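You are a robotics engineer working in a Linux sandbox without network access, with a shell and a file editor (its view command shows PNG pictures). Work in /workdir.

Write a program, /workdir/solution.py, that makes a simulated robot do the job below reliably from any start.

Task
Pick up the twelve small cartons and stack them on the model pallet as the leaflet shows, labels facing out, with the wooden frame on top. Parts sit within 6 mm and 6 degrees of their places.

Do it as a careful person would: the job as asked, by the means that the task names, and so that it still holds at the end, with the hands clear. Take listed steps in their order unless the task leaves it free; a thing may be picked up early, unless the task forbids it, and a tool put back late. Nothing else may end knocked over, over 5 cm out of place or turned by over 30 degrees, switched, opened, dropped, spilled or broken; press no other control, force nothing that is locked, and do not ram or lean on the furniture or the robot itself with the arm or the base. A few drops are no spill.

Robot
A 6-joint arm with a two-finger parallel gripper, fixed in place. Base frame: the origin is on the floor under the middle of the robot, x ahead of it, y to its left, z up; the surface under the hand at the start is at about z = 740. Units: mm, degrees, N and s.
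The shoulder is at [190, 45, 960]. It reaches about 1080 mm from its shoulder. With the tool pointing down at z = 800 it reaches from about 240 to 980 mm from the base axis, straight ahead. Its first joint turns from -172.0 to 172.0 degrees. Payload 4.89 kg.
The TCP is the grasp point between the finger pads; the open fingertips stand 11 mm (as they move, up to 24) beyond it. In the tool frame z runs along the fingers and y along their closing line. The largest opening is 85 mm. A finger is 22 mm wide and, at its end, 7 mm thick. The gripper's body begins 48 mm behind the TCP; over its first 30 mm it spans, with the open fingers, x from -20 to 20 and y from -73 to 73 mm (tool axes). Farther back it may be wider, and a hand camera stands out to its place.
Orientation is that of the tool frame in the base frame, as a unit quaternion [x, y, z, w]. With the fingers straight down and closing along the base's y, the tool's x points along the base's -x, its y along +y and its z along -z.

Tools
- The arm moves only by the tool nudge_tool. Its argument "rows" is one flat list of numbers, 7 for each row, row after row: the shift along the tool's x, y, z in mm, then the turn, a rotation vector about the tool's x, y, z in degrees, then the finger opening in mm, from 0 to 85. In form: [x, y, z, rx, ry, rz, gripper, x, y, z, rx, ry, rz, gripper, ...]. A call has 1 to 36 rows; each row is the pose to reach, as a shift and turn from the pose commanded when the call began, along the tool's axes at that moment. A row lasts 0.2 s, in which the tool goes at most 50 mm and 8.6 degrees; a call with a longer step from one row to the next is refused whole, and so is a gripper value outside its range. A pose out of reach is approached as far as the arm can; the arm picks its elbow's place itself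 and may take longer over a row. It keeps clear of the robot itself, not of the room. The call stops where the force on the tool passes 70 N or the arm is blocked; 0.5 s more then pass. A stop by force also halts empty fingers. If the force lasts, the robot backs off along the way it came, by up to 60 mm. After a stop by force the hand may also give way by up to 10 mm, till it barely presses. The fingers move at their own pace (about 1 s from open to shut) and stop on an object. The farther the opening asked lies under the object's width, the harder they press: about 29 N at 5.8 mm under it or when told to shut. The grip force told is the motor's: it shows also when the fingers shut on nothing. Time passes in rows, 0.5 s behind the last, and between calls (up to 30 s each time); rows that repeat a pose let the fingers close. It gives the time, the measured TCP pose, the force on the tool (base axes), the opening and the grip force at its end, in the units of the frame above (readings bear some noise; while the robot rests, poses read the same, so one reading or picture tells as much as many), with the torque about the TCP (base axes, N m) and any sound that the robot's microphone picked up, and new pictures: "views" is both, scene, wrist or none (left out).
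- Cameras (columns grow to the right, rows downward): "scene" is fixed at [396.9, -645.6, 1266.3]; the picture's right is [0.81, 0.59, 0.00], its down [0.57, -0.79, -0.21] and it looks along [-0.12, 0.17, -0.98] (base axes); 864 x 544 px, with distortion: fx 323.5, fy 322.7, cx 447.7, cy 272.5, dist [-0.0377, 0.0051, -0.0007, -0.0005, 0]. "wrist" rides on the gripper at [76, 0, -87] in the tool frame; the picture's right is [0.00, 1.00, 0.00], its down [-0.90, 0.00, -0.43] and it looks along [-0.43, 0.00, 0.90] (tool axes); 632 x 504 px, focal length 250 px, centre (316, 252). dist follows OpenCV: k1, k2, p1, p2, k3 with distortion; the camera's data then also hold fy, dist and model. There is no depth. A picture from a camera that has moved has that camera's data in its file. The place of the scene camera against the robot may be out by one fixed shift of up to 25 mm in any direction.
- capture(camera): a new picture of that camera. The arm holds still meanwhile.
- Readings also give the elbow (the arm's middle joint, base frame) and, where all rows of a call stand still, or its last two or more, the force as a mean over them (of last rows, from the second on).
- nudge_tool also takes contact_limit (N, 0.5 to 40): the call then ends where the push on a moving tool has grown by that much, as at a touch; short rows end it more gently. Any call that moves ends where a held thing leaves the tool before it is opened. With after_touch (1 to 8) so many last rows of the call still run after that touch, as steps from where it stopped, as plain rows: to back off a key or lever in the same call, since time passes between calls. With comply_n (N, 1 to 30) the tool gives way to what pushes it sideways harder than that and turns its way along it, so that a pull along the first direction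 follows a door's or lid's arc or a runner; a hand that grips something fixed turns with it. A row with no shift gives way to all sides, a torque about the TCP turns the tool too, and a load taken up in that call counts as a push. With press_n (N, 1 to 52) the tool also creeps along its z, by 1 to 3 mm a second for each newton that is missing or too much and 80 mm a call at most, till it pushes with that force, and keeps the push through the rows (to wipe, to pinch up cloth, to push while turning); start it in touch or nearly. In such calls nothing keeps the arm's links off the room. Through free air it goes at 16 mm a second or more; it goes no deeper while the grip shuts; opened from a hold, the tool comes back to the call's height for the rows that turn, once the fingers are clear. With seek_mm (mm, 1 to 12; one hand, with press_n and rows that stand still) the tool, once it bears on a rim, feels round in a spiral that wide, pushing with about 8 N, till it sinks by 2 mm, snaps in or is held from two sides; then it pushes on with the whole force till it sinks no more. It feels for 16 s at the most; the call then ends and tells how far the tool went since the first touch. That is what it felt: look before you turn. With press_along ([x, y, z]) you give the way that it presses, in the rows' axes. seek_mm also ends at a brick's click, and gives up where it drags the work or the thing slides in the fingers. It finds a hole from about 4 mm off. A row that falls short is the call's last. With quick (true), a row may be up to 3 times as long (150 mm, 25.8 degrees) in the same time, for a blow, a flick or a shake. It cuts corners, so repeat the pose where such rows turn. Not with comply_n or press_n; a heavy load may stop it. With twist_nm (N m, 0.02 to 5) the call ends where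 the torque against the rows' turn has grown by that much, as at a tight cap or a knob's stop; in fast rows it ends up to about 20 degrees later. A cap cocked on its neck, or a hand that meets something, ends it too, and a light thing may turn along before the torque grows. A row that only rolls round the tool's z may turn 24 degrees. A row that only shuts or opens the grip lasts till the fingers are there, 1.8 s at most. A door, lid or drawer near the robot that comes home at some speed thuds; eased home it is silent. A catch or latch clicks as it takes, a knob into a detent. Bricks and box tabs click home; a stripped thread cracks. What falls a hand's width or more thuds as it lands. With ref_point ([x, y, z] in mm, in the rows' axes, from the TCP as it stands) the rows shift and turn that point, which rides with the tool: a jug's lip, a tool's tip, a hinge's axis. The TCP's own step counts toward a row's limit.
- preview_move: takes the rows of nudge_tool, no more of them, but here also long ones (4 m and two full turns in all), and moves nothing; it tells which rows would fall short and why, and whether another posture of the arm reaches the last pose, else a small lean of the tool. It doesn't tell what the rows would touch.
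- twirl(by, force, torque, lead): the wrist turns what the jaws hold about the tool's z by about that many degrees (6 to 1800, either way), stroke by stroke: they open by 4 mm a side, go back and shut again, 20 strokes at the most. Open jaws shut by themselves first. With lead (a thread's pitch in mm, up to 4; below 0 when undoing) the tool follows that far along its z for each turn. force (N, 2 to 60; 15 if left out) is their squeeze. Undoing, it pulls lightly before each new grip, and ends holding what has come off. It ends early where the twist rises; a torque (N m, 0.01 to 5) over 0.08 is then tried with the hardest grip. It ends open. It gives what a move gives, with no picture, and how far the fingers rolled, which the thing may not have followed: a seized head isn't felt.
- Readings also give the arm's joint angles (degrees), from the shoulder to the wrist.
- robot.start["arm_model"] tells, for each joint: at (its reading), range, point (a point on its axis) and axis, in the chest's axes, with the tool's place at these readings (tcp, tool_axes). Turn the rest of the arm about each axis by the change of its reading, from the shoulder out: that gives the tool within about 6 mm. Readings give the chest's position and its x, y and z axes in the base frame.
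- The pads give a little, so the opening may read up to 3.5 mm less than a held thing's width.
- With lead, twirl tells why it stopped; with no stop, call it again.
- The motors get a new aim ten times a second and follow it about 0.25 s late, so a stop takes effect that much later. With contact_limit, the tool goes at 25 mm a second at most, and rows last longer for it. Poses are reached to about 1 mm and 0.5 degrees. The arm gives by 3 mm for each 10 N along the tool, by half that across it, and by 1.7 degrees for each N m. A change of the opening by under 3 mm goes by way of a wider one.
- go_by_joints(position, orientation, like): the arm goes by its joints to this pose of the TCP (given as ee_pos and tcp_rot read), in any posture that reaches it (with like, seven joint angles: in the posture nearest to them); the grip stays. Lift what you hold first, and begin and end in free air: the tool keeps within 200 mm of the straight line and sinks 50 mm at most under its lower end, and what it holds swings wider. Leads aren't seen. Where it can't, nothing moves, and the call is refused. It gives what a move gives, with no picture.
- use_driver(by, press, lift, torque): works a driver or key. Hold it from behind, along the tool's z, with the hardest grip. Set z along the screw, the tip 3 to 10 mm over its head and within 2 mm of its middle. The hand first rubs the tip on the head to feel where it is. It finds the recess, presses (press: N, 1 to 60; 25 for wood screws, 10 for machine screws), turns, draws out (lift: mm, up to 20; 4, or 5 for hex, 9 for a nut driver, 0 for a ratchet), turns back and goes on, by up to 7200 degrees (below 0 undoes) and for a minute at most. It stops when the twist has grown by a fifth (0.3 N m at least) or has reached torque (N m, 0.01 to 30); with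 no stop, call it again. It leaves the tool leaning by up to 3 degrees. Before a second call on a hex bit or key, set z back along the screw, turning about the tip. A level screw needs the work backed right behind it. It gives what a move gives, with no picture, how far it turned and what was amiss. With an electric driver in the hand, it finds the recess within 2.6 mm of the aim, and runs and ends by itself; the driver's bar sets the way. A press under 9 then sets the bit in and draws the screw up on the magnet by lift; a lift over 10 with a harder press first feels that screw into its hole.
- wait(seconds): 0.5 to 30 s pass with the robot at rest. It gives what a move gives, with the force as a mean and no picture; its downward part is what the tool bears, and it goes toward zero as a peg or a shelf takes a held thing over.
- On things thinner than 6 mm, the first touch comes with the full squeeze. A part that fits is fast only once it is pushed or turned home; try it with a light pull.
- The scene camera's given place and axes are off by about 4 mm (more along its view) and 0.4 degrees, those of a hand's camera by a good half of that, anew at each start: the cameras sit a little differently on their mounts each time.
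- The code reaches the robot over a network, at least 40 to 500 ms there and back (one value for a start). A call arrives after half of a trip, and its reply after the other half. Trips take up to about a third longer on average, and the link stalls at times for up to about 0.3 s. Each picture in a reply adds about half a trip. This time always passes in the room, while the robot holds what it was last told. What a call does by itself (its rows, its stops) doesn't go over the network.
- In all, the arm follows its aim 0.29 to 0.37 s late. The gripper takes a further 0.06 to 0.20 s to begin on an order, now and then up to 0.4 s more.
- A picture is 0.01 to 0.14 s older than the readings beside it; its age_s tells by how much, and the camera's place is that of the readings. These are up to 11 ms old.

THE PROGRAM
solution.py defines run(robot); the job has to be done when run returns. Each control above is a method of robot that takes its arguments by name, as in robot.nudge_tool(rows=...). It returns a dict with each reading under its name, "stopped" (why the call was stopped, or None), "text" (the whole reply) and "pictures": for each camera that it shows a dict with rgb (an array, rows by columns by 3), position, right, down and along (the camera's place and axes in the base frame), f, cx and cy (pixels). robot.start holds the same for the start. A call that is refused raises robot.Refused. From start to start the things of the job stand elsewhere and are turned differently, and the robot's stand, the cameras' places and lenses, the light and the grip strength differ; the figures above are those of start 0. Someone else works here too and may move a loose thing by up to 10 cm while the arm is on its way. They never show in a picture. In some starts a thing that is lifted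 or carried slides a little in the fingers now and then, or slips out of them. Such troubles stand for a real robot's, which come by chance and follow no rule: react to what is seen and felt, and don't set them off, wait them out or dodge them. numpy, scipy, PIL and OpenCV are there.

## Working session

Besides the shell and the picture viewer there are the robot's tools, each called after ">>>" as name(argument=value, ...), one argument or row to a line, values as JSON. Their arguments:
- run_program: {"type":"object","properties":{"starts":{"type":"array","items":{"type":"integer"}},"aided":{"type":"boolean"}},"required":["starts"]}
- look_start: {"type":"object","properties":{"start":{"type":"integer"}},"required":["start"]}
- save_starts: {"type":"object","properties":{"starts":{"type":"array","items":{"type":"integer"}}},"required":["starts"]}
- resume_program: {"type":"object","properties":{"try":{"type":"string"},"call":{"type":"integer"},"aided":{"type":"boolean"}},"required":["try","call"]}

Start 0 reads:
time_s: 0.0
ee_pos: [349.6, -422.9, 1089.7]
tcp_rot: [0.0, 1.0, 0.0, 0.0]
force: [-0.4, -0.2, -0.2]
ft_torque: [-0.03, 0.0, -0.03]
opening: 85.5
grasp_force: 0.0
joint angles: [-70.8, 0.8, 0.0, 97.0, 97.8, 90.0, -70.8]
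elbow: [67.9, -6.1, 1386.8]
chest position: [-0.1, -0.1, 960.2]
chest axes: [[1.0, 0.0, 0.0], [0.0, 1.0, 0.0], [0.0, 0.0, 1.0]]
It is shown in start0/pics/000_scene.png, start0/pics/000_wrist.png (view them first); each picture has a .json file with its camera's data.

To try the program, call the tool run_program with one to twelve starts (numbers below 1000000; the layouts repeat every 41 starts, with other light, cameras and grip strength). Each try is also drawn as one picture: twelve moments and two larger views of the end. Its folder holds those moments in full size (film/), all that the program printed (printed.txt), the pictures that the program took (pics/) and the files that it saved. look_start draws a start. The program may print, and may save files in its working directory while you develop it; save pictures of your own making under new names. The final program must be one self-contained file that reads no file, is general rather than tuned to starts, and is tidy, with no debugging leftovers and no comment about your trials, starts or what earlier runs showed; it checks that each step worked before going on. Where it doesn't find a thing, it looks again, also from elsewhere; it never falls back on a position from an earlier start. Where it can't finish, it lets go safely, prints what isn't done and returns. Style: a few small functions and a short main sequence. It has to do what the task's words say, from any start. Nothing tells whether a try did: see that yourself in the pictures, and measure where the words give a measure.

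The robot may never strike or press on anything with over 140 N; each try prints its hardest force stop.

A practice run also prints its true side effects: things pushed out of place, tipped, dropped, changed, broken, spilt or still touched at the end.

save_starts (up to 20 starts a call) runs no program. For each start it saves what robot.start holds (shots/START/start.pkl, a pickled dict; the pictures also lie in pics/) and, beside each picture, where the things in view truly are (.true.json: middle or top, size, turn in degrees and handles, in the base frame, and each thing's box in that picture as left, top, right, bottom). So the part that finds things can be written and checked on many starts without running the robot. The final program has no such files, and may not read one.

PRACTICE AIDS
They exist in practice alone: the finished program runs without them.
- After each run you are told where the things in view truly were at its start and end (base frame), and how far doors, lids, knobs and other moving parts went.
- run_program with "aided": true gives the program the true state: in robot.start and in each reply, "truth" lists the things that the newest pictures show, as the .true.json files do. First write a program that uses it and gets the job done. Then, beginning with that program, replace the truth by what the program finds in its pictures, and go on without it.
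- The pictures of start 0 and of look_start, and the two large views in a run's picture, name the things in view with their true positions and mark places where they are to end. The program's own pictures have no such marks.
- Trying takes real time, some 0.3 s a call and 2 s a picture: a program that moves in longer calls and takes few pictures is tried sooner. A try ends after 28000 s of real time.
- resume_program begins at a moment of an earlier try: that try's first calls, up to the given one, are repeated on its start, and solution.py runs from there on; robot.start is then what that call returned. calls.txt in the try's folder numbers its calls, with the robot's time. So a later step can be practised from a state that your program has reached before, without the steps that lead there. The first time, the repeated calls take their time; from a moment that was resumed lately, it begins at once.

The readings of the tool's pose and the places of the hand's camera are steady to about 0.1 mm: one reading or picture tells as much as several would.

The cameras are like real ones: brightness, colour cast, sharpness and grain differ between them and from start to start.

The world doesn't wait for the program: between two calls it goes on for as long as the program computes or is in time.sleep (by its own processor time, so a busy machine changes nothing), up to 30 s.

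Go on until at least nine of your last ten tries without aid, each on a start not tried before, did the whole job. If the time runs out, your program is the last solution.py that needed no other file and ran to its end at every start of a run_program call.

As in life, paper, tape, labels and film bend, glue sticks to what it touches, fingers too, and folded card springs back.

```bash
cd /workdir; ls -laR . | head -50; cat start0/pics/*.json; nproc; free -g; python3 --version
```

```text
.:
total 16
drwxr-xr-x  4 agent agent 4096 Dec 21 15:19 .
drwxr-xr-x 22 root  root  4096 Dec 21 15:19 ..
drwxr-xr-x  2 agent agent 4096 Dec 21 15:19 pics
drwxr-xr-x  3 agent agent 4096 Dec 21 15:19 start0

./pics:
total 8
drwxr-xr-x 2 agent agent 4096 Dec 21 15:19 .
drwxr-xr-x 4 agent agent 4096 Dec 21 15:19 ..

./start0:
total 12
drwxr-xr-x 3 agent agent 4096 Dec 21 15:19 .
drwxr-xr-x 4 agent agent 4096 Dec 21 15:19 ..
drwxr-xr-x 2 agent agent 4096 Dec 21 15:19 pics

./start0/pics:
total 1024
drwxr-xr-x 2 agent agent   4096 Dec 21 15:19 .
drwxr-xr-x 3 agent agent   4096 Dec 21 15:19 ..
-rw-r--r-- 1 agent agent    276 Jan  1  1970 000_scene.json
-rw-r--r-- 1 agent agent 581644 Jan  1  1970 000_scene.png
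-rw-r--r-- 1 agent agent    194 Jan  1  1970 000_wrist.json
-rw-r--r-- 1 agent agent 445140 Jan  1  1970 000_wrist.png
{"position": [396.9, -645.6, 1266.3], "right": [0.8098, 0.5867, 0.0], "down": [0.5742, -0.7926, -0.2051], "along": [-0.1203, 0.1661, -0.9787], "f": 323.5, "cx": 447.7, "cy": 272.5, "fy": 322.7, "dist": [-0.0377, 0.0051, -0.0007, -0.0005, 0], "model": "radial", "age_s": 0.023}{"position": [273.8, -423.8, 1175.1], "right": [-0.0006, 1.0, -0.0014], "down": [0.9025, 0.0011, 0.4308], "along": [0.4308, -0.001, -0.9025], "f": 249.8, "cx": 316.0, "cy": 252.0, "age_s": 0.05}2
               total        used        free      shared  buff/cache   available
Mem:               3           0           3           0           0           3
Swap:              0           0           0
Python 3.13.15
```

View /workdir/start0/pics/000_scene.png

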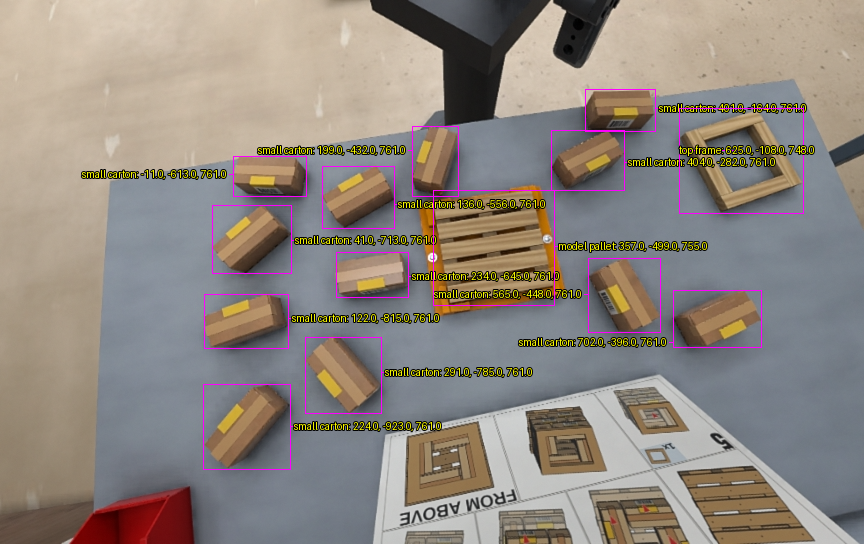

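View /workdir/start0/pics/000_wrist.png

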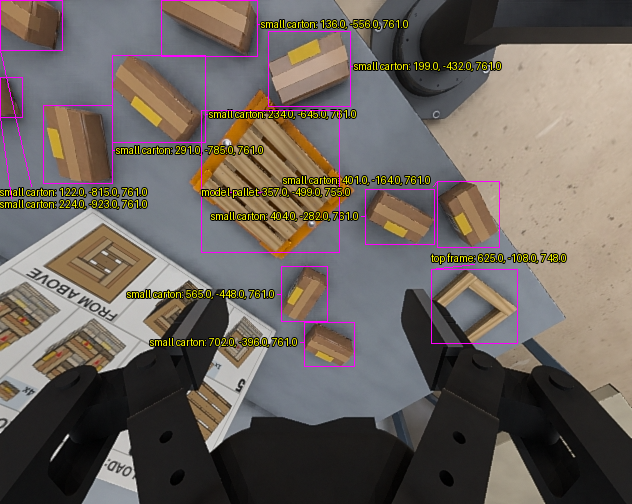

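>>> save_starts(
  starts=[0,1,2,3,4,5,6,7,8,9,10,11,12,13,14,15,16,17,18,19],
)

```text
shots/0: start.pkl, pics/000_scene.true.json, pics/000_wrist.true.json
shots/1: start.pkl, pics/000_scene.true.json, pics/000_wrist.true.json
shots/2: start.pkl, pics/000_scene.true.json, pics/000_wrist.true.json
shots/3: start.pkl, pics/000_scene.true.json, pics/000_wrist.true.json
shots/4: start.pkl, pics/000_scene.true.json, pics/000_wrist.true.json
shots/5: start.pkl, pics/000_scene.true.json, pics/000_wrist.true.json
shots/6: start.pkl, pics/000_scene.true.json, pics/000_wrist.true.json
shots/7: start.pkl, pics/000_scene.true.json, pics/000_wrist.true.json
shots/8: start.pkl, pics/000_scene.true.json, pics/000_wrist.true.json
shots/9: start.pkl, pics/000_scene.true.json, pics/000_wrist.true.json
shots/10: start.pkl, pics/000_scene.true.json, pics/000_wrist.true.json
shots/11: start.pkl, pics/000_scene.true.json, pics/000_wrist.true.json
shots/12: start.pkl, pics/000_scene.true.json, pics/000_wrist.true.json
shots/13: start.pkl, pics/000_scene.true.json, pics/000_wrist.true.json
shots/14: start.pkl, pics/000_scene.true.json, pics/000_wrist.true.json
shots/15: start.pkl, pics/000_scene.true.json, pics/000_wrist.true.json
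shots/16: start.pkl, pics/000_scene.true.json, pics/000_wrist.true.json
shots/17: start.pkl, pics/000_scene.true.json, pics/000_wrist.true.json
shots/18: start.pkl, pics/000_scene.true.json, pics/000_wrist.true.json
shots/19: start.pkl, pics/000_scene.true.json, pics/000_wrist.true.json
```

>>> look_start(
  start=1,
)

```text
time_s: 0.0
ee_pos: [228.8, -505.9, 997.1]
tcp_rot: [0.0, 1.0, 0.0, 0.0]
force: [0.0, -0.8, 0.2]
ft_torque: [-0.02, 0.0, -0.01]
opening: 85.4
grasp_force: 0.1
joint angles: [-86.1, 6.9, 0.0, 104.4, 111.3, 90.0, -86.1]
elbow: [71.7, -51.1, 1384.3]
chest position: [-0.0, -0.1, 959.9]
chest axes: [[1.0, 0.0, 0.0], [0.0, 1.0, 0.0], [0.0, 0.0, 1.0]]
pictures: runs/002_start1/pics/000_scene.png, runs/002_start1/pics/000_wrist.png
```

```bash
cd /workdir; cat shots/0/pics/000_scene.true.json; echo; cat shots/0/pics/000_wrist.true.json; echo; python3 -c "
import pickle
d=pickle.load(open('shots/0/start.pkl','rb'))
for k,v in d.items():
    if k=='pictures':
        for c,p in v.items(): print(c,{a:(b if a!='rgb' else b.shape) for a,b in p.items()})
    else: print(k,':',v)
"; pip list 2>/dev/null
```

```text
{"time_s": 0.0, "things": [{"name": "small carton", "centre": [199.0, -432.0, 761.0], "size": [100.0, 50.0, 42.0], "yaw": -70.0, "tilt": 0, "foot_top_z": [740.0, 782.0], "box": [412, 126, 458, 196]}, {"name": "small carton", "centre": [136.0, -556.0, 761.0], "size": [100.0, 50.0, 42.0], "yaw": -112.0, "tilt": 0, "foot_top_z": [740.0, 782.0], "box": [322, 166, 394, 228]}, {"name": "small carton", "centre": [234.0, -645.0, 761.0], "size": [100.0, 50.0, 42.0], "yaw": 45.0, "tilt": 0, "foot_top_z": [740.0, 782.0], "box": [336, 252, 408, 297]}, {"name": "small carton", "centre": [291.0, -785.0, 761.0], "size": [100.0, 50.0, 42.0], "yaw": -11.0, "tilt":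 0, "foot_top_z": [740.0, 782.0], "box": [305, 337, 381, 413]}, {"name": "small carton", "centre": [-11.0, -613.0, 761.0], "size": [100.0, 50.0, 42.0], "yaw": 33.0, "tilt": 0, "foot_top_z": [740.0, 782.0], "box": [233, 156, 306, 196]}, {"name": "small carton", "centre": [41.0, -713.0, 761.0], "size": [100.0, 50.0, 42.0], "yaw": -100.0, "tilt": 0, "foot_top_z": [740.0, 782.0], "box": [212, 205, 291, 273]}, {"name": "small carton", "centre": [122.0, -815.0, 761.0], "size": [100.0, 50.0, 42.0], "yaw": -125.0, "tilt": 0, "foot_top_z": [740.0, 782.0], "box": [204, 294, 288, 348]}, {"name": "small carton", "centre": [224.0, -923.0, 761.0], "size": [100.0, 50.0, 42.0], "yaw": -93.0, "tilt": 0, "foot_top_z": [740.0, 782.0], "box": [203, 384, 290, 469]}, {"name": "small carton", "centre": [401.0, -164.0, 761.0], "size": [100.0, 50.0, 42.0], "yaw": 38.0, "tilt": 0, "foot_top_z": [740.0, 782.0], "box": [585, 89, 655, 131]}, {"name": "small carton", "centre": [404.0, -282.0, 761.0], "size": [100.0, 50.0, 42.0], "yaw": 63.0, "tilt": 0, "foot_top_z": [740.0, 782.0], "box": [551, 130, 624, 190]}, {"name": "small carton", "centre": [565.0, -448.0, 761.0], "size": [100.0, 50.0, 42.0], "yaw": -30.0, "tilt": 0, "foot_top_z": [740.0, 782.0], "box": [588, 258, 660, 332]}, {"name": "small carton", "centre": [702.0, -396.0, 761.0], "size": [100.0, 50.0, 42.0], "yaw": 58.0, "tilt": 0, "foot_top_z": [740.0, 782.0], "box": [673, 290, 761, 347]}, {"name": "top frame", "centre": [625.0, -108.0, 748.0], "size": [152.0, 152.0, 16.0], "yaw": 54.0, "tilt": 0, "foot_top_z": [740.0, 756.0], "box": [679, 108, 803, 213]}, {"name": "model pallet", "centre": [357.0, -499.0, 755.0], "size": [160.0, 160.0, 24.0], "yaw": -135.0, "tilt": 0, "foot_top_z": [743.0, 767.0], "box": [433, 190, 554, 305]}]}
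{"time_s": 0.0, "things": [{"name": "small carton", "centre": [199.0, -432.0, 761.0], "size": [100.0, 50.0, 42.0], "yaw": -70.0, "tilt": 0, "foot_top_z": [740.0, 782.0], "box": [268, 31, 350, 106]}, {"name": "small carton", "centre": [136.0, -556.0, 761.0], "size": [100.0, 50.0, 42.0], "yaw": -112.0, "tilt": 0, "foot_top_z": [740.0, 782.0], "box": [161, 0, 257, 56]}, {"name": "small carton", "centre": [234.0, -645.0, 761.0], "size": [100.0, 50.0, 42.0], "yaw": 45.0, "tilt": 0, "foot_top_z": [740.0, 782.0], "box": [112, 55, 205, 142]}, {"name": "small carton", "centre": [291.0, -785.0, 761.0], "size": [100.0, 50.0, 42.0], "yaw": -11.0, "tilt": 0, "foot_top_z": [740.0, 782.0], "box": [43, 105, 112, 183]}, {"name": "small carton", "centre": [-11.0, -613.0, 761.0], "size": [100.0, 50.0, 42.0], "yaw": 33.0, "tilt": 0, "foot_top_z": [740.0, 782.0]}, {"name": "small carton", "centre": [41.0, -713.0, 761.0], "size": [100.0, 50.0, 42.0], "yaw": -100.0, "tilt": 0, "foot_top_z": [740.0, 782.0]}, {"name": "small carton", "centre": [122.0, -815.0, 761.0], "size": [100.0, 50.0, 42.0], "yaw": -125.0, "tilt": 0, "foot_top_z": [740.0, 782.0], "box": [0, 0, 62, 50]}, {"name": "small carton", "centre": [224.0, -923.0, 761.0], "size": [100.0, 50.0, 42.0], "yaw": -93.0, "tilt": 0, "foot_top_z": [740.0, 782.0], "box": [0, 77, 22, 117]}, {"name": "small carton", "centre": [401.0, -164.0, 761.0], "size": [100.0, 50.0, 42.0], "yaw": 38.0, "tilt": 0, "foot_top_z": [740.0, 782.0], "box": [437, 181, 499, 247]}, {"name": "small carton", "centre": [404.0, -282.0, 761.0], "size": [100.0, 50.0, 42.0], "yaw": 63.0, "tilt": 0, "foot_top_z": [740.0, 782.0], "box": [365, 189, 434, 244]}, {"name": "small carton", "centre": [565.0, -448.0, 761.0], "size": [100.0, 50.0, 42.0], "yaw": -30.0, "tilt": 0, "foot_top_z":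 [740.0, 782.0], "box": [281, 266, 327, 321]}, {"name": "small carton", "centre": [702.0, -396.0, 761.0], "size": [100.0, 50.0, 42.0], "yaw": 58.0, "tilt": 0, "foot_top_z": [740.0, 782.0], "box": [304, 322, 354, 366]}, {"name": "top frame", "centre": [625.0, -108.0, 748.0], "size": [152.0, 152.0, 16.0], "yaw": 54.0, "tilt": 0, "foot_top_z": [740.0, 756.0], "box": [431, 269, 517, 343]}, {"name": "model pallet", "centre": [357.0, -499.0, 755.0], "size": [160.0, 160.0, 24.0], "yaw": -135.0, "tilt": 0, "foot_top_z": [743.0, 767.0], "box": [201, 110, 339, 252]}]}
stopped : None
text : time_s: 0.0
ee_pos: [349.6, -422.9, 1089.7]
tcp_rot: [0.0, 1.0, 0.0, 0.0]
force: [-0.4, -0.2, -0.2]
ft_torque: [-0.03, 0.0, -0.03]
opening: 85.5
grasp_force: 0.0
joint angles: [-70.8, 0.8, 0.0, 97.0, 97.8, 90.0, -70.8]
elbow: [67.9, -6.1, 1386.8]
chest position: [-0.1, -0.1, 960.2]
chest axes: [[1.0, 0.0, 0.0], [0.0, 1.0, 0.0], [0.0, 0.0, 1.0]]
time_s : 0.0
ee_pos : [349.6, -422.9, 1089.7]
tcp_rot : [0.0, 1.0, 0.0, 0.0]
force : [-0.4, -0.2, -0.2]
ft_torque : [-0.03, 0.0, -0.03]
opening : 85.5
grasp_force : 0.0
joint angles : [-70.8, 0.8, 0.0, 97.0, 97.8, 90.0, -70.8]
elbow : [67.9, -6.1, 1386.8]
chest position : [-0.1, -0.1, 960.2]
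chest axes : [[1.0, 0.0, 0.0], [0.0, 1.0, 0.0], [0.0, 0.0, 1.0]]
scene {'position': array([ 396.9, -645.6, 1266.3]), 'right': array([0.8098, 0.5867, 0.    ]), 'down': array([ 0.5742, -0.7926, -0.2051]), 'along': array([-0.1203,  0.1661, -0.9787]), 'f': 323.5, 'cx': 447.7, 'cy': 272.5, 'fy': 322.7, 'dist': array([-0.0377,  0.0051, -0.0007, -0.0005,  0.    ]), 'model': 'radial', 'age_s': 0.023, 'rgb': (544, 864, 3)}
wrist {'position': array([ 273.8, -423.8, 1175.1]), 'right': array([-6.0e-04,  1.0e+00, -1.4e-03]), 'down': array([0.9025, 0.0011, 0.4308]), 'along': array([ 0.4308, -0.001 , -0.9025]), 'f': 249.8, 'cx': 316.0, 'cy': 252.0, 'age_s': 0.05, 'rgb': (504, 632, 3)}
arm_model : {'at': [-70.77, 0.83, 0.0, 96.97, 97.8, 90.0, -70.77], 'range': [[-170.0, 170.0], [-95.0, 112.0], [0.0, 0.0], [2.0, 164.0], [-66.0, 273.0], [-170.0, 170.0], [-175.0, 175.0]], 'point': [[60.0, 0.0, 0.0], [190.3, 45.5, 0.0], [190.3, 45.5, 0.0], [68.6, -3.5, 425.0], [196.6, -370.2, 371.8], [316.5, -328.4, 371.8], [349.4, -422.8, 271.8]], 'axis': [[0.0, 0.0, 1.0], [0.9442, 0.3294, 0.0], [0.0, 0.0, 0.0], [0.9442, 0.3294, 0.0], [-0.9442, -0.3294, 0.0], [-0.3294, 0.9442, 0.0], [0.0, 0.0, -1.0]], 'slides': [False, False, False, False, False, False, False], 'tcp': [349.4, -422.8, 129.7], 'tool_axes': [[-1.0, 0.0, 0.0], [0.0, 1.0, 0.0], [0.0, 0.0, -1.0]]}
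```

View /workdir/runs/002_start1/pics/000_scene.png

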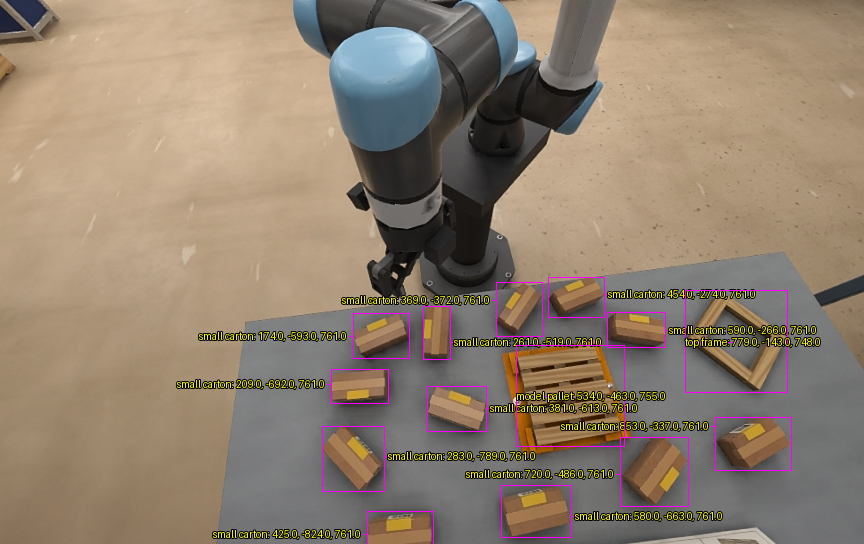

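View /workdir/runs/002_start1/pics/000_wrist.png

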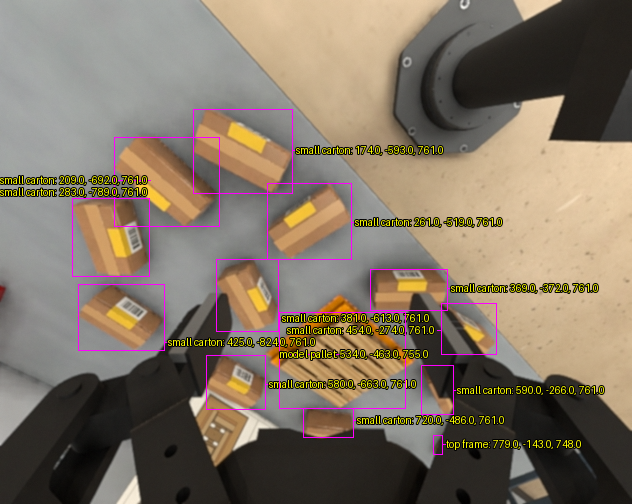

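>>> save_starts(
  starts=[20,21,22,23,24,25,26,27,28,29,30,31,32,33,34,35,36,37,38,39],
)

```text
shots/20: start.pkl, pics/000_scene.true.json, pics/000_wrist.true.json
shots/21: start.pkl, pics/000_scene.true.json, pics/000_wrist.true.json
shots/22: start.pkl, pics/000_scene.true.json, pics/000_wrist.true.json
shots/23: start.pkl, pics/000_scene.true.json, pics/000_wrist.true.json
shots/24: start.pkl, pics/000_scene.true.json, pics/000_wrist.true.json
shots/25: start.pkl, pics/000_scene.true.json, pics/000_wrist.true.json
shots/26: start.pkl, pics/000_scene.true.json, pics/000_wrist.true.json
shots/27: start.pkl, pics/000_scene.true.json, pics/000_wrist.true.json
shots/28: start.pkl, pics/000_scene.true.json, pics/000_wrist.true.json
shots/29: start.pkl, pics/000_scene.true.json, pics/000_wrist.true.json
shots/30: start.pkl, pics/000_scene.true.json, pics/000_wrist.true.json
shots/31: start.pkl, pics/000_scene.true.json, pics/000_wrist.true.json
shots/32: start.pkl, pics/000_scene.true.json, pics/000_wrist.true.json
shots/33: start.pkl, pics/000_scene.true.json, pics/000_wrist.true.json
shots/34: start.pkl, pics/000_scene.true.json, pics/000_wrist.true.json
shots/35: start.pkl, pics/000_scene.true.json, pics/000_wrist.true.json
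shots/36: start.pkl, pics/000_scene.true.json, pics/000_wrist.true.json
shots/37: start.pkl, pics/000_scene.true.json, pics/000_wrist.true.json
shots/38: start.pkl, pics/000_scene.true.json, pics/000_wrist.true.json
shots/39: start.pkl, pics/000_scene.true.json, pics/000_wrist.true.json
```

```bash
cd /workdir; mkdir -p dev; cat > dev/mont.py <<'E'
import pickle,cv2,numpy as np,sys
for cam in ['scene','wrist']:
  for g in range(0,40,12):
    ims=[]
    for s in range(g,min(g+12,40)):
        d=pickle.load(open(f'shots/{s}/start.pkl','rb'))
        im=d['pictures'][cam]['rgb'][:,:,::-1].copy()
        im=cv2.resize(im,(600,400) if cam=='scene' else (500,400),interpolation=cv2.INTER_AREA)
        cv2.putText(im,str(s),(10,30),0,1,(0,0,255),2)
        ims.append(im)
    while len(ims)<12: ims.append(ims[0]*0)
    cv2.imwrite(f'dev/m_{cam}_{g}.jpg',np.vstack([np.hstack(ims[i:i+3]) for i in range(0,12,3)]))
E
python3 dev/mont.py
python3 - <<'E'
import pickle,json,numpy as np
for s in range(40):
    d=pickle.load(open(f'/workdir/shots/{s}/start.pkl','rb'))
    t=json.load(open(f'/workdir/shots/{s}/pics/000_scene.true.json'))['things']
    sc=d['pictures']['scene'];w=d['pictures']['wrist']
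    names={}
    for x in t: names.setdefault(x['name'],[]).append(x)
    p=names.get('model pallet',[{}])[0]
    c=names['small carton']
    r=[np.hypot(*x['centre'][:2]) for x in c]
    print(s,d['ee_pos'],d['tcp_rot'],'ch',d['chest position'],'sc',sc['position'],sc['f'],sc['rgb'].shape[:2],'wf',w['f'],w['rgb'].shape[:2],'dist' in w,{k:len(v) for k,v in names.items()},p.get('centre'),p.get('yaw'),p.get('size'),c[0]['size'],int(min(r)),int(max(r)),names.get('top frame',[{}])[0].get('centre'))
E
```

```text
0 [349.6, -422.9, 1089.7] [0.0, 1.0, 0.0, 0.0] ch [-0.1, -0.1, 960.2] sc [ 396.9 -645.6 1266.3] 323.5 (544, 864) wf 249.8 (504, 632) False {'small carton': 12, 'top frame': 1, 'model pallet': 1} [357.0, -499.0, 755.0] -135.0 [160.0, 160.0, 24.0] [100.0, 50.0, 42.0] 433 949 [625.0, -108.0, 748.0]
1 [228.8, -505.9, 997.1] [0.0, 1.0, 0.0, 0.0] ch [-0.0, -0.1, 959.9] sc [ 392.8 -640.6 1428.6] 323.5 (544, 864) wf 249.8 (504, 632) False {'small carton': 12, 'top frame': 1, 'model pallet': 1} [534.0, -463.0, 755.0] -135.0 [160.0, 160.0, 24.0] [100.0, 50.0, 42.0] 523 927 [779.0, -143.0, 748.0]
2 [442.6, -182.2, 1089.3] [0.0, 1.0, -0.001, 0.0] ch [0.1, 0.0, 959.9] sc [ 403.1 -498.6 1426. ] 353.2 (544, 864) wf 249.8 (504, 632) False {'small carton': 12, 'top frame': 1} None None None [100.0, 50.0, 42.0] 542 1044 [803.0, -111.0, 748.0]
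3 [406.1, -194.9, 998.6] [0.0, 1.0, -0.001, -0.001] ch [-0.0, -0.1, 959.8] sc [ 231.9 -505.5 1269.3] 323.5 (544, 864) wf 249.8 (504, 632) False {'small carton': 12, 'top frame': 1, 'model pallet': 1} [569.0, -499.0, 755.0] -135.0 [160.0, 160.0, 24.0] [100.0, 50.0, 42.0] 596 1046 [869.0, -149.0, 748.0]
4 [-82.9, -771.3, 1013.0] [0.0, 1.0, 0.0, 0.0] ch [0.1, 0.1, 960.0] sc [  56.9 -660.9 1429.2] 323.5 (544, 864) wf 249.8 (504, 632) False {'small carton': 12, 'top frame': 1} None None None [100.0, 50.0, 42.0] 591 1023 [735.0, -263.0, 748.0]
5 [533.5, -254.6, 1011.2] [0.0, 1.0, 0.0, 0.0] ch [-0.3, 0.0, 960.1] sc [ 393.6 -643.4 1267.4] 323.5 (544, 864) wf 249.8 (504, 632) False {'small carton': 12, 'top frame': 1, 'model pallet': 1} [428.0, -499.0, 755.0] -135.0 [160.0, 160.0, 24.0] [100.0, 50.0, 42.0] 482 945 [641.0, -170.0, 748.0]
6 [215.0, -415.4, 1021.7] [0.0, 1.0, 0.0, 0.0] ch [-0.1, 0.0, 959.9] sc [ 397.4 -648.3 1265.9] 323.5 (544, 864) wf 249.8 (504, 632) False {'small carton': 12, 'top frame': 1, 'model pallet': 1} [534.0, -534.0, 755.0] -135.0 [160.0, 160.0, 24.0] [100.0, 50.0, 42.0] 643 1030 [870.0, -286.0, 748.0]
7 [564.3, -197.5, 1049.0] [0.0, 1.0, 0.0, 0.0] ch [0.2, 0.1, 960.0] sc [ 227.3 -496.1 1427.1] 339.0 (544, 864) wf 249.8 (504, 632) False {'small carton': 12, 'top frame': 1, 'model pallet': 1} [428.0, -428.0, 755.0] -135.0 [160.0, 160.0, 24.0] [100.0, 50.0, 42.0] 459 827 [609.0, -66.0, 748.0]
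8 [-11.2, -507.4, 1012.8] [0.0, 1.0, 0.0, 0.0] ch [0.2, -0.0, 959.9] sc [ 222.8 -499.  1425.9] 323.5 (544, 864) wf 249.8 (504, 632) False {'small carton': 12, 'top frame': 1} None None None [100.0, 50.0, 42.0] 480 848 [764.0, -194.0, 748.0]
9 [375.3, -276.7, 1054.3] [0.0, 1.0, 0.0, 0.0] ch [-0.1, -0.1, 960.1] sc [ 230.1 -500.7 1427.8] 395.1 (544, 864) wf 249.8 (504, 632) False {'small carton': 12, 'top frame': 1, 'model pallet': 1} [605.0, -463.0, 755.0] -135.0 [160.0, 160.0, 24.0] [100.0, 50.0, 42.0] 581 1039 [919.0, -104.0, 748.0]
10 [377.7, -386.9, 996.4] [0.0, 1.0, 0.0, 0.0] ch [-0.1, -0.1, 959.9] sc [ 399.8 -646.  1426.1] 390.1 (544, 864) wf 249.8 (504, 632) False {'small carton': 12, 'top frame': 1, 'model pallet': 1} [428.0, -499.0, 755.0] -135.0 [160.0, 160.0, 24.0] [100.0, 50.0, 42.0] 488 878 [674.0, -107.0, 748.0]
11 [247.1, -463.1, 1015.5] [0.0, 1.0, 0.0, 0.0] ch [-0.0, -0.1, 960.1] sc [ 401.8 -646.1 1426.1] 365.4 (544, 864) wf 249.8 (504, 632) False {'small carton': 12, 'top frame': 1, 'model pallet': 1} [534.0, -463.0, 755.0] -135.0 [160.0, 160.0, 24.0] [100.0, 50.0, 42.0] 549 987 [905.0, -185.0, 748.0]
12 [518.4, -169.4, 1076.3] [0.0, 1.0, 0.0, 0.0] ch [0.0, -0.2, 960.1] sc [ 407.5 -501.9 1426.9] 323.5 (544, 864) wf 249.8 (504, 632) False {'small carton': 12, 'top frame': 1, 'model pallet': 1} [463.0, -463.0, 755.0] -135.0 [160.0, 160.0, 24.0] [100.0, 50.0, 42.0] 497 968 [799.0, -140.0, 748.0]
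13 [598.9, -146.1, 1089.7] [0.0, 1.0, 0.0, 0.0] ch [-0.0, -0.1, 960.0] sc [  65.5 -503.7 1431.2] 396.3 (544, 864) wf 249.8 (504, 632) False {'small carton': 12, 'top frame': 1, 'model pallet': 1} [534.0, -393.0, 755.0] -135.0 [160.0, 160.0, 24.0] [100.0, 50.0, 42.0] 499 918 [759.0, -87.0, 748.0]
14 [296.2, -338.2, 1051.2] [0.0, 1.0, 0.0, 0.0] ch [0.2, 0.1, 960.0] sc [ 393.4 -643.1 1267.6] 323.5 (544, 864) wf 249.8 (504, 632) False {'small carton': 12, 'top frame': 1, 'model pallet': 1} [534.0, -463.0, 755.0] -135.0 [160.0, 160.0, 24.0] [100.0, 50.0, 42.0] 539 986 [774.0, -86.0, 748.0]
15 [188.1, -444.7, 1034.3] [0.0, 1.0, 0.0, 0.0] ch [0.2, 0.1, 960.0] sc [ 394.3 -644.4 1427. ] 384.7 (544, 864) wf 249.8 (504, 632) False {'small carton': 12, 'top frame': 1, 'model pallet': 1} [499.0, -428.0, 755.0] -135.0 [160.0, 160.0, 24.0] [100.0, 50.0, 42.0] 499 912 [732.0, -90.0, 748.0]
16 [412.0, -437.4, 1037.9] [0.0, 1.0, 0.0, 0.0] ch [0.1, -0.1, 960.0] sc [ 391.7 -640.4 1429.1] 323.5 (544, 864) wf 249.8 (504, 632) False {'small carton': 12, 'top frame': 1, 'model pallet': 1} [569.0, -499.0, 755.0] -135.0 [160.0, 160.0, 24.0] [100.0, 50.0, 42.0] 573 923 [802.0, -151.0, 748.0]
17 [213.9, -442.9, 989.6] [0.0, 1.0, 0.0, 0.0] ch [0.2, -0.0, 960.2] sc [ 230.9 -647.2 1268.3] 323.5 (544, 864) wf 249.8 (504, 632) False {'small carton': 12, 'top frame': 1, 'model pallet': 1} [534.0, -392.0, 755.0] -135.0 [160.0, 160.0, 24.0] [100.0, 50.0, 42.0] 488 861 [922.0, -241.0, 748.0]
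18 [116.8, -570.6, 1037.7] [0.0, 1.0, 0.0, 0.0] ch [0.1, -0.0, 959.9] sc [ 224.7 -496.8 1426.3] 382.0 (544, 864) wf 249.8 (504, 632) False {'small carton': 12, 'top frame': 1} None None None [100.0, 50.0, 42.0] 598 1054 [865.0, -208.0, 748.0]
19 [162.7, -613.1, 1087.9] [0.0, 1.0, 0.0, 0.0] ch [0.1, -0.0, 960.0] sc [ 232.8 -652.2 1429.2] 323.5 (544, 864) wf 249.8 (504, 632) False {'small carton': 12, 'top frame': 1} None None None [100.0, 50.0, 42.0] 609 1063 [709.0, -219.0, 748.0]
20 [333.6, -470.3, 1076.9] [0.0, 1.0, 0.0, 0.0] ch [0.0, -0.0, 959.8] sc [ 402.6 -644.4 1426.4] 420.4 (544, 864) wf 249.8 (504, 632) False {'small carton': 12, 'top frame': 1, 'model pallet': 1} [534.0, -463.0, 755.0] -135.0 [160.0, 160.0, 24.0] [100.0, 50.0, 42.0] 528 940 [831.0, -213.0, 748.0]
21 [331.3, -383.0, 1068.7] [0.0, 1.0, 0.0, 0.0] ch [0.1, 0.2, 959.8] sc [ 406.6 -500.4 1426.6] 323.5 (544, 864) wf 249.8 (504, 632) False {'small carton': 12, 'top frame': 1, 'model pallet': 1} [463.0, -534.0, 755.0] -135.0 [160.0, 160.0, 24.0] [100.0, 50.0, 42.0] 539 907 [733.0, -150.0, 748.0]
22 [587.7, -112.6, 1038.9] [0.0, 1.0, 0.0, 0.0] ch [0.2, -0.1, 960.0] sc [ 230.7 -502.5 1428.2] 362.9 (544, 864) wf 249.8 (504, 632) False {'small carton': 12, 'top frame': 1} None None None [100.0, 50.0, 42.0] 596 974 [888.0, -282.0, 748.0]
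23 [117.7, -479.6, 1080.6] [0.0, 1.0, 0.0, 0.0] ch [-0.1, 0.0, 960.0] sc [ 393.2 -642.5 1427.8] 362.8 (544, 864) wf 249.8 (504, 632) False {'small carton': 12, 'top frame': 1} None None None [100.0, 50.0, 42.0] 620 1023 [904.0, -195.0, 748.0]
24 [298.9, -384.0, 1039.2] [0.0, 1.0, 0.0, 0.0] ch [0.1, -0.1, 960.0] sc [ 398.1 -644.6 1266.4] 323.5 (544, 864) wf 249.8 (504, 632) False {'small carton': 12, 'top frame': 1, 'model pallet': 1} [392.0, -463.0, 755.0] -135.0 [160.0, 160.0, 24.0] [100.0, 50.0, 42.0] 437 906 [691.0, -135.0, 748.0]
25 [333.1, -456.1, 1028.1] [0.0, 1.0, 0.0, 0.0] ch [0.1, -0.1, 959.9] sc [ 396.9 -643.  1266.9] 338.9 (544, 864) wf 249.8 (504, 632) False {'small carton': 12, 'top frame': 1, 'model pallet': 1} [569.0, -428.0, 755.0] -135.0 [160.0, 160.0, 24.0] [100.0, 50.0, 42.0] 545 965 [834.0, -160.0, 748.0]
26 [300.5, -567.7, 1025.1] [0.0, 1.0, 0.0, 0.0] ch [0.1, -0.1, 960.2] sc [ 397.9 -644.2 1426.5] 460.3 (544, 864) wf 249.8 (504, 632) False {'small carton': 12, 'top frame': 1, 'model pallet': 1} [463.0, -463.0, 755.0] -135.0 [160.0, 160.0, 24.0] [100.0, 50.0, 42.0] 496 894 [771.0, -107.0, 748.0]
27 [83.5, -582.1, 1079.5] [0.0, 1.0, 0.0, 0.0] ch [0.2, 0.0, 959.9] sc [ 219.9 -495.7 1426.1] 343.4 (544, 864) wf 249.8 (504, 632) False {'small carton': 12, 'top frame': 1} None None None [100.0, 50.0, 42.0] 502 983 [800.0, -144.0, 748.0]
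28 [463.2, -323.4, 1079.6] [0.0, 1.0, 0.0, 0.0] ch [0.0, 0.1, 960.0] sc [  62.4 -503.5 1429.2] 399.5 (544, 864) wf 249.8 (504, 632) False {'small carton': 12, 'top frame': 1, 'model pallet': 1} [463.0, -534.0, 755.0] -135.0 [160.0, 160.0, 24.0] [100.0, 50.0, 42.0] 555 1045 [785.0, -419.0, 748.0]
29 [42.0, -595.7, 1025.9] [0.001, 1.0, 0.0, 0.0] ch [-0.2, 0.0, 960.1] sc [  53.  -643.9 1426.6] 356.5 (544, 864) wf 249.8 (504, 632) False {'small carton': 12, 'top frame': 1} None None None [100.0, 50.0, 42.0] 578 958 [779.0, -178.0, 748.0]
30 [113.4, -467.7, 1052.0] [0.0, 1.0, 0.0, 0.0] ch [0.1, -0.0, 960.0] sc [ 396.5 -500.1 1426. ] 323.5 (544, 864) wf 249.8 (504, 632) False {'small carton': 12, 'top frame': 1} None None None [100.0, 50.0, 42.0] 481 930 [761.0, -86.0, 748.0]
31 [-111.8, -767.8, 1034.6] [0.0, 1.0, 0.0, 0.0] ch [0.1, -0.1, 960.1] sc [  49.9 -663.3 1429.4] 323.5 (544, 864) wf 249.8 (504, 632) False {'small carton': 10, 'top frame': 1} None None None [100.0, 50.0, 42.0] 590 1029 [726.0, -217.0, 748.0]
32 [603.5, -42.9, 1017.1] [0.0, 1.0, 0.0, 0.0] ch [0.0, 0.1, 959.9] sc [ 227.5 -640.7 1428.7] 341.1 (544, 864) wf 249.8 (504, 632) False {'small carton': 12, 'top frame': 1} None None None [100.0, 50.0, 42.0] 588 1020 [872.0, -161.0, 748.0]
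33 [23.2, -633.0, 1032.7] [0.001, 1.0, 0.0, 0.0] ch [-0.1, -0.1, 959.9] sc [ 219.7 -644.  1426.4] 375.5 (544, 864) wf 249.8 (504, 632) False {'small carton': 12, 'top frame': 1} None None None [100.0, 50.0, 42.0] 642 1059 [826.0, -303.0, 748.0]
34 [286.4, -358.9, 1042.0] [0.0, 1.0, 0.0, 0.0] ch [-0.0, 0.1, 960.1] sc [ 229.5 -651.9 1427.6] 395.8 (544, 864) wf 249.8 (504, 632) False {'small carton': 12, 'top frame': 1, 'model pallet': 1} [534.0, -534.0, 755.0] -135.0 [160.0, 160.0, 24.0] [100.0, 50.0, 42.0] 594 988 [758.0, -151.0, 748.0]
35 [497.4, -135.9, 1080.5] [0.0, 1.0, 0.0, 0.0] ch [-0.0, 0.0, 960.2] sc [  59.6 -639.3 1430. ] 368.7 (544, 864) wf 249.8 (504, 632) False {'small carton': 12, 'top frame': 1} None None None [100.0, 50.0, 42.0] 589 981 [870.0, -309.0, 748.0]
36 [563.4, -69.0, 1087.4] [0.0, 1.0, 0.0, 0.0] ch [0.1, 0.0, 960.0] sc [ 391.  -639.4 1429.7] 328.2 (544, 864) wf 249.8 (504, 632) False {'small carton': 12, 'top frame': 1} None None None [100.0, 50.0, 42.0] 492 855 [746.0, -175.0, 748.0]
37 [442.4, -426.6, 1006.2] [0.0, 1.0, 0.0, 0.0] ch [0.0, -0.0, 959.9] sc [  64.7 -500.4 1270.3] 406.5 (544, 864) wf 249.8 (504, 632) False {'small carton': 12, 'top frame': 1, 'model pallet': 1, 'leaflet': 1} [534.0, -463.0, 755.0] -135.0 [160.0, 160.0, 24.0] [100.0, 50.0, 42.0] 558 1005 [855.0, -162.0, 748.0]
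38 [100.1, -604.2, 1042.4] [0.0, 1.0, 0.0, 0.0] ch [0.1, 0.0, 960.1] sc [ 392.1 -642.7 1428.1] 340.4 (544, 864) wf 249.8 (504, 632) False {'small carton': 12, 'top frame': 1} None None None [100.0, 50.0, 42.0] 564 925 [794.0, -54.0, 748.0]
39 [523.6, -261.0, 1054.3] [0.0, 1.0, 0.0, 0.0] ch [-0.0, 0.1, 960.1] sc [  63.4 -510.  1431.8] 339.2 (544, 864) wf 249.8 (504, 632) False {'small carton': 12, 'top frame': 1, 'model pallet': 1} [499.0, -428.0, 755.0] -135.0 [160.0, 160.0, 24.0] [100.0, 50.0, 42.0] 489 875 [840.0, -178.0, 748.0]
```

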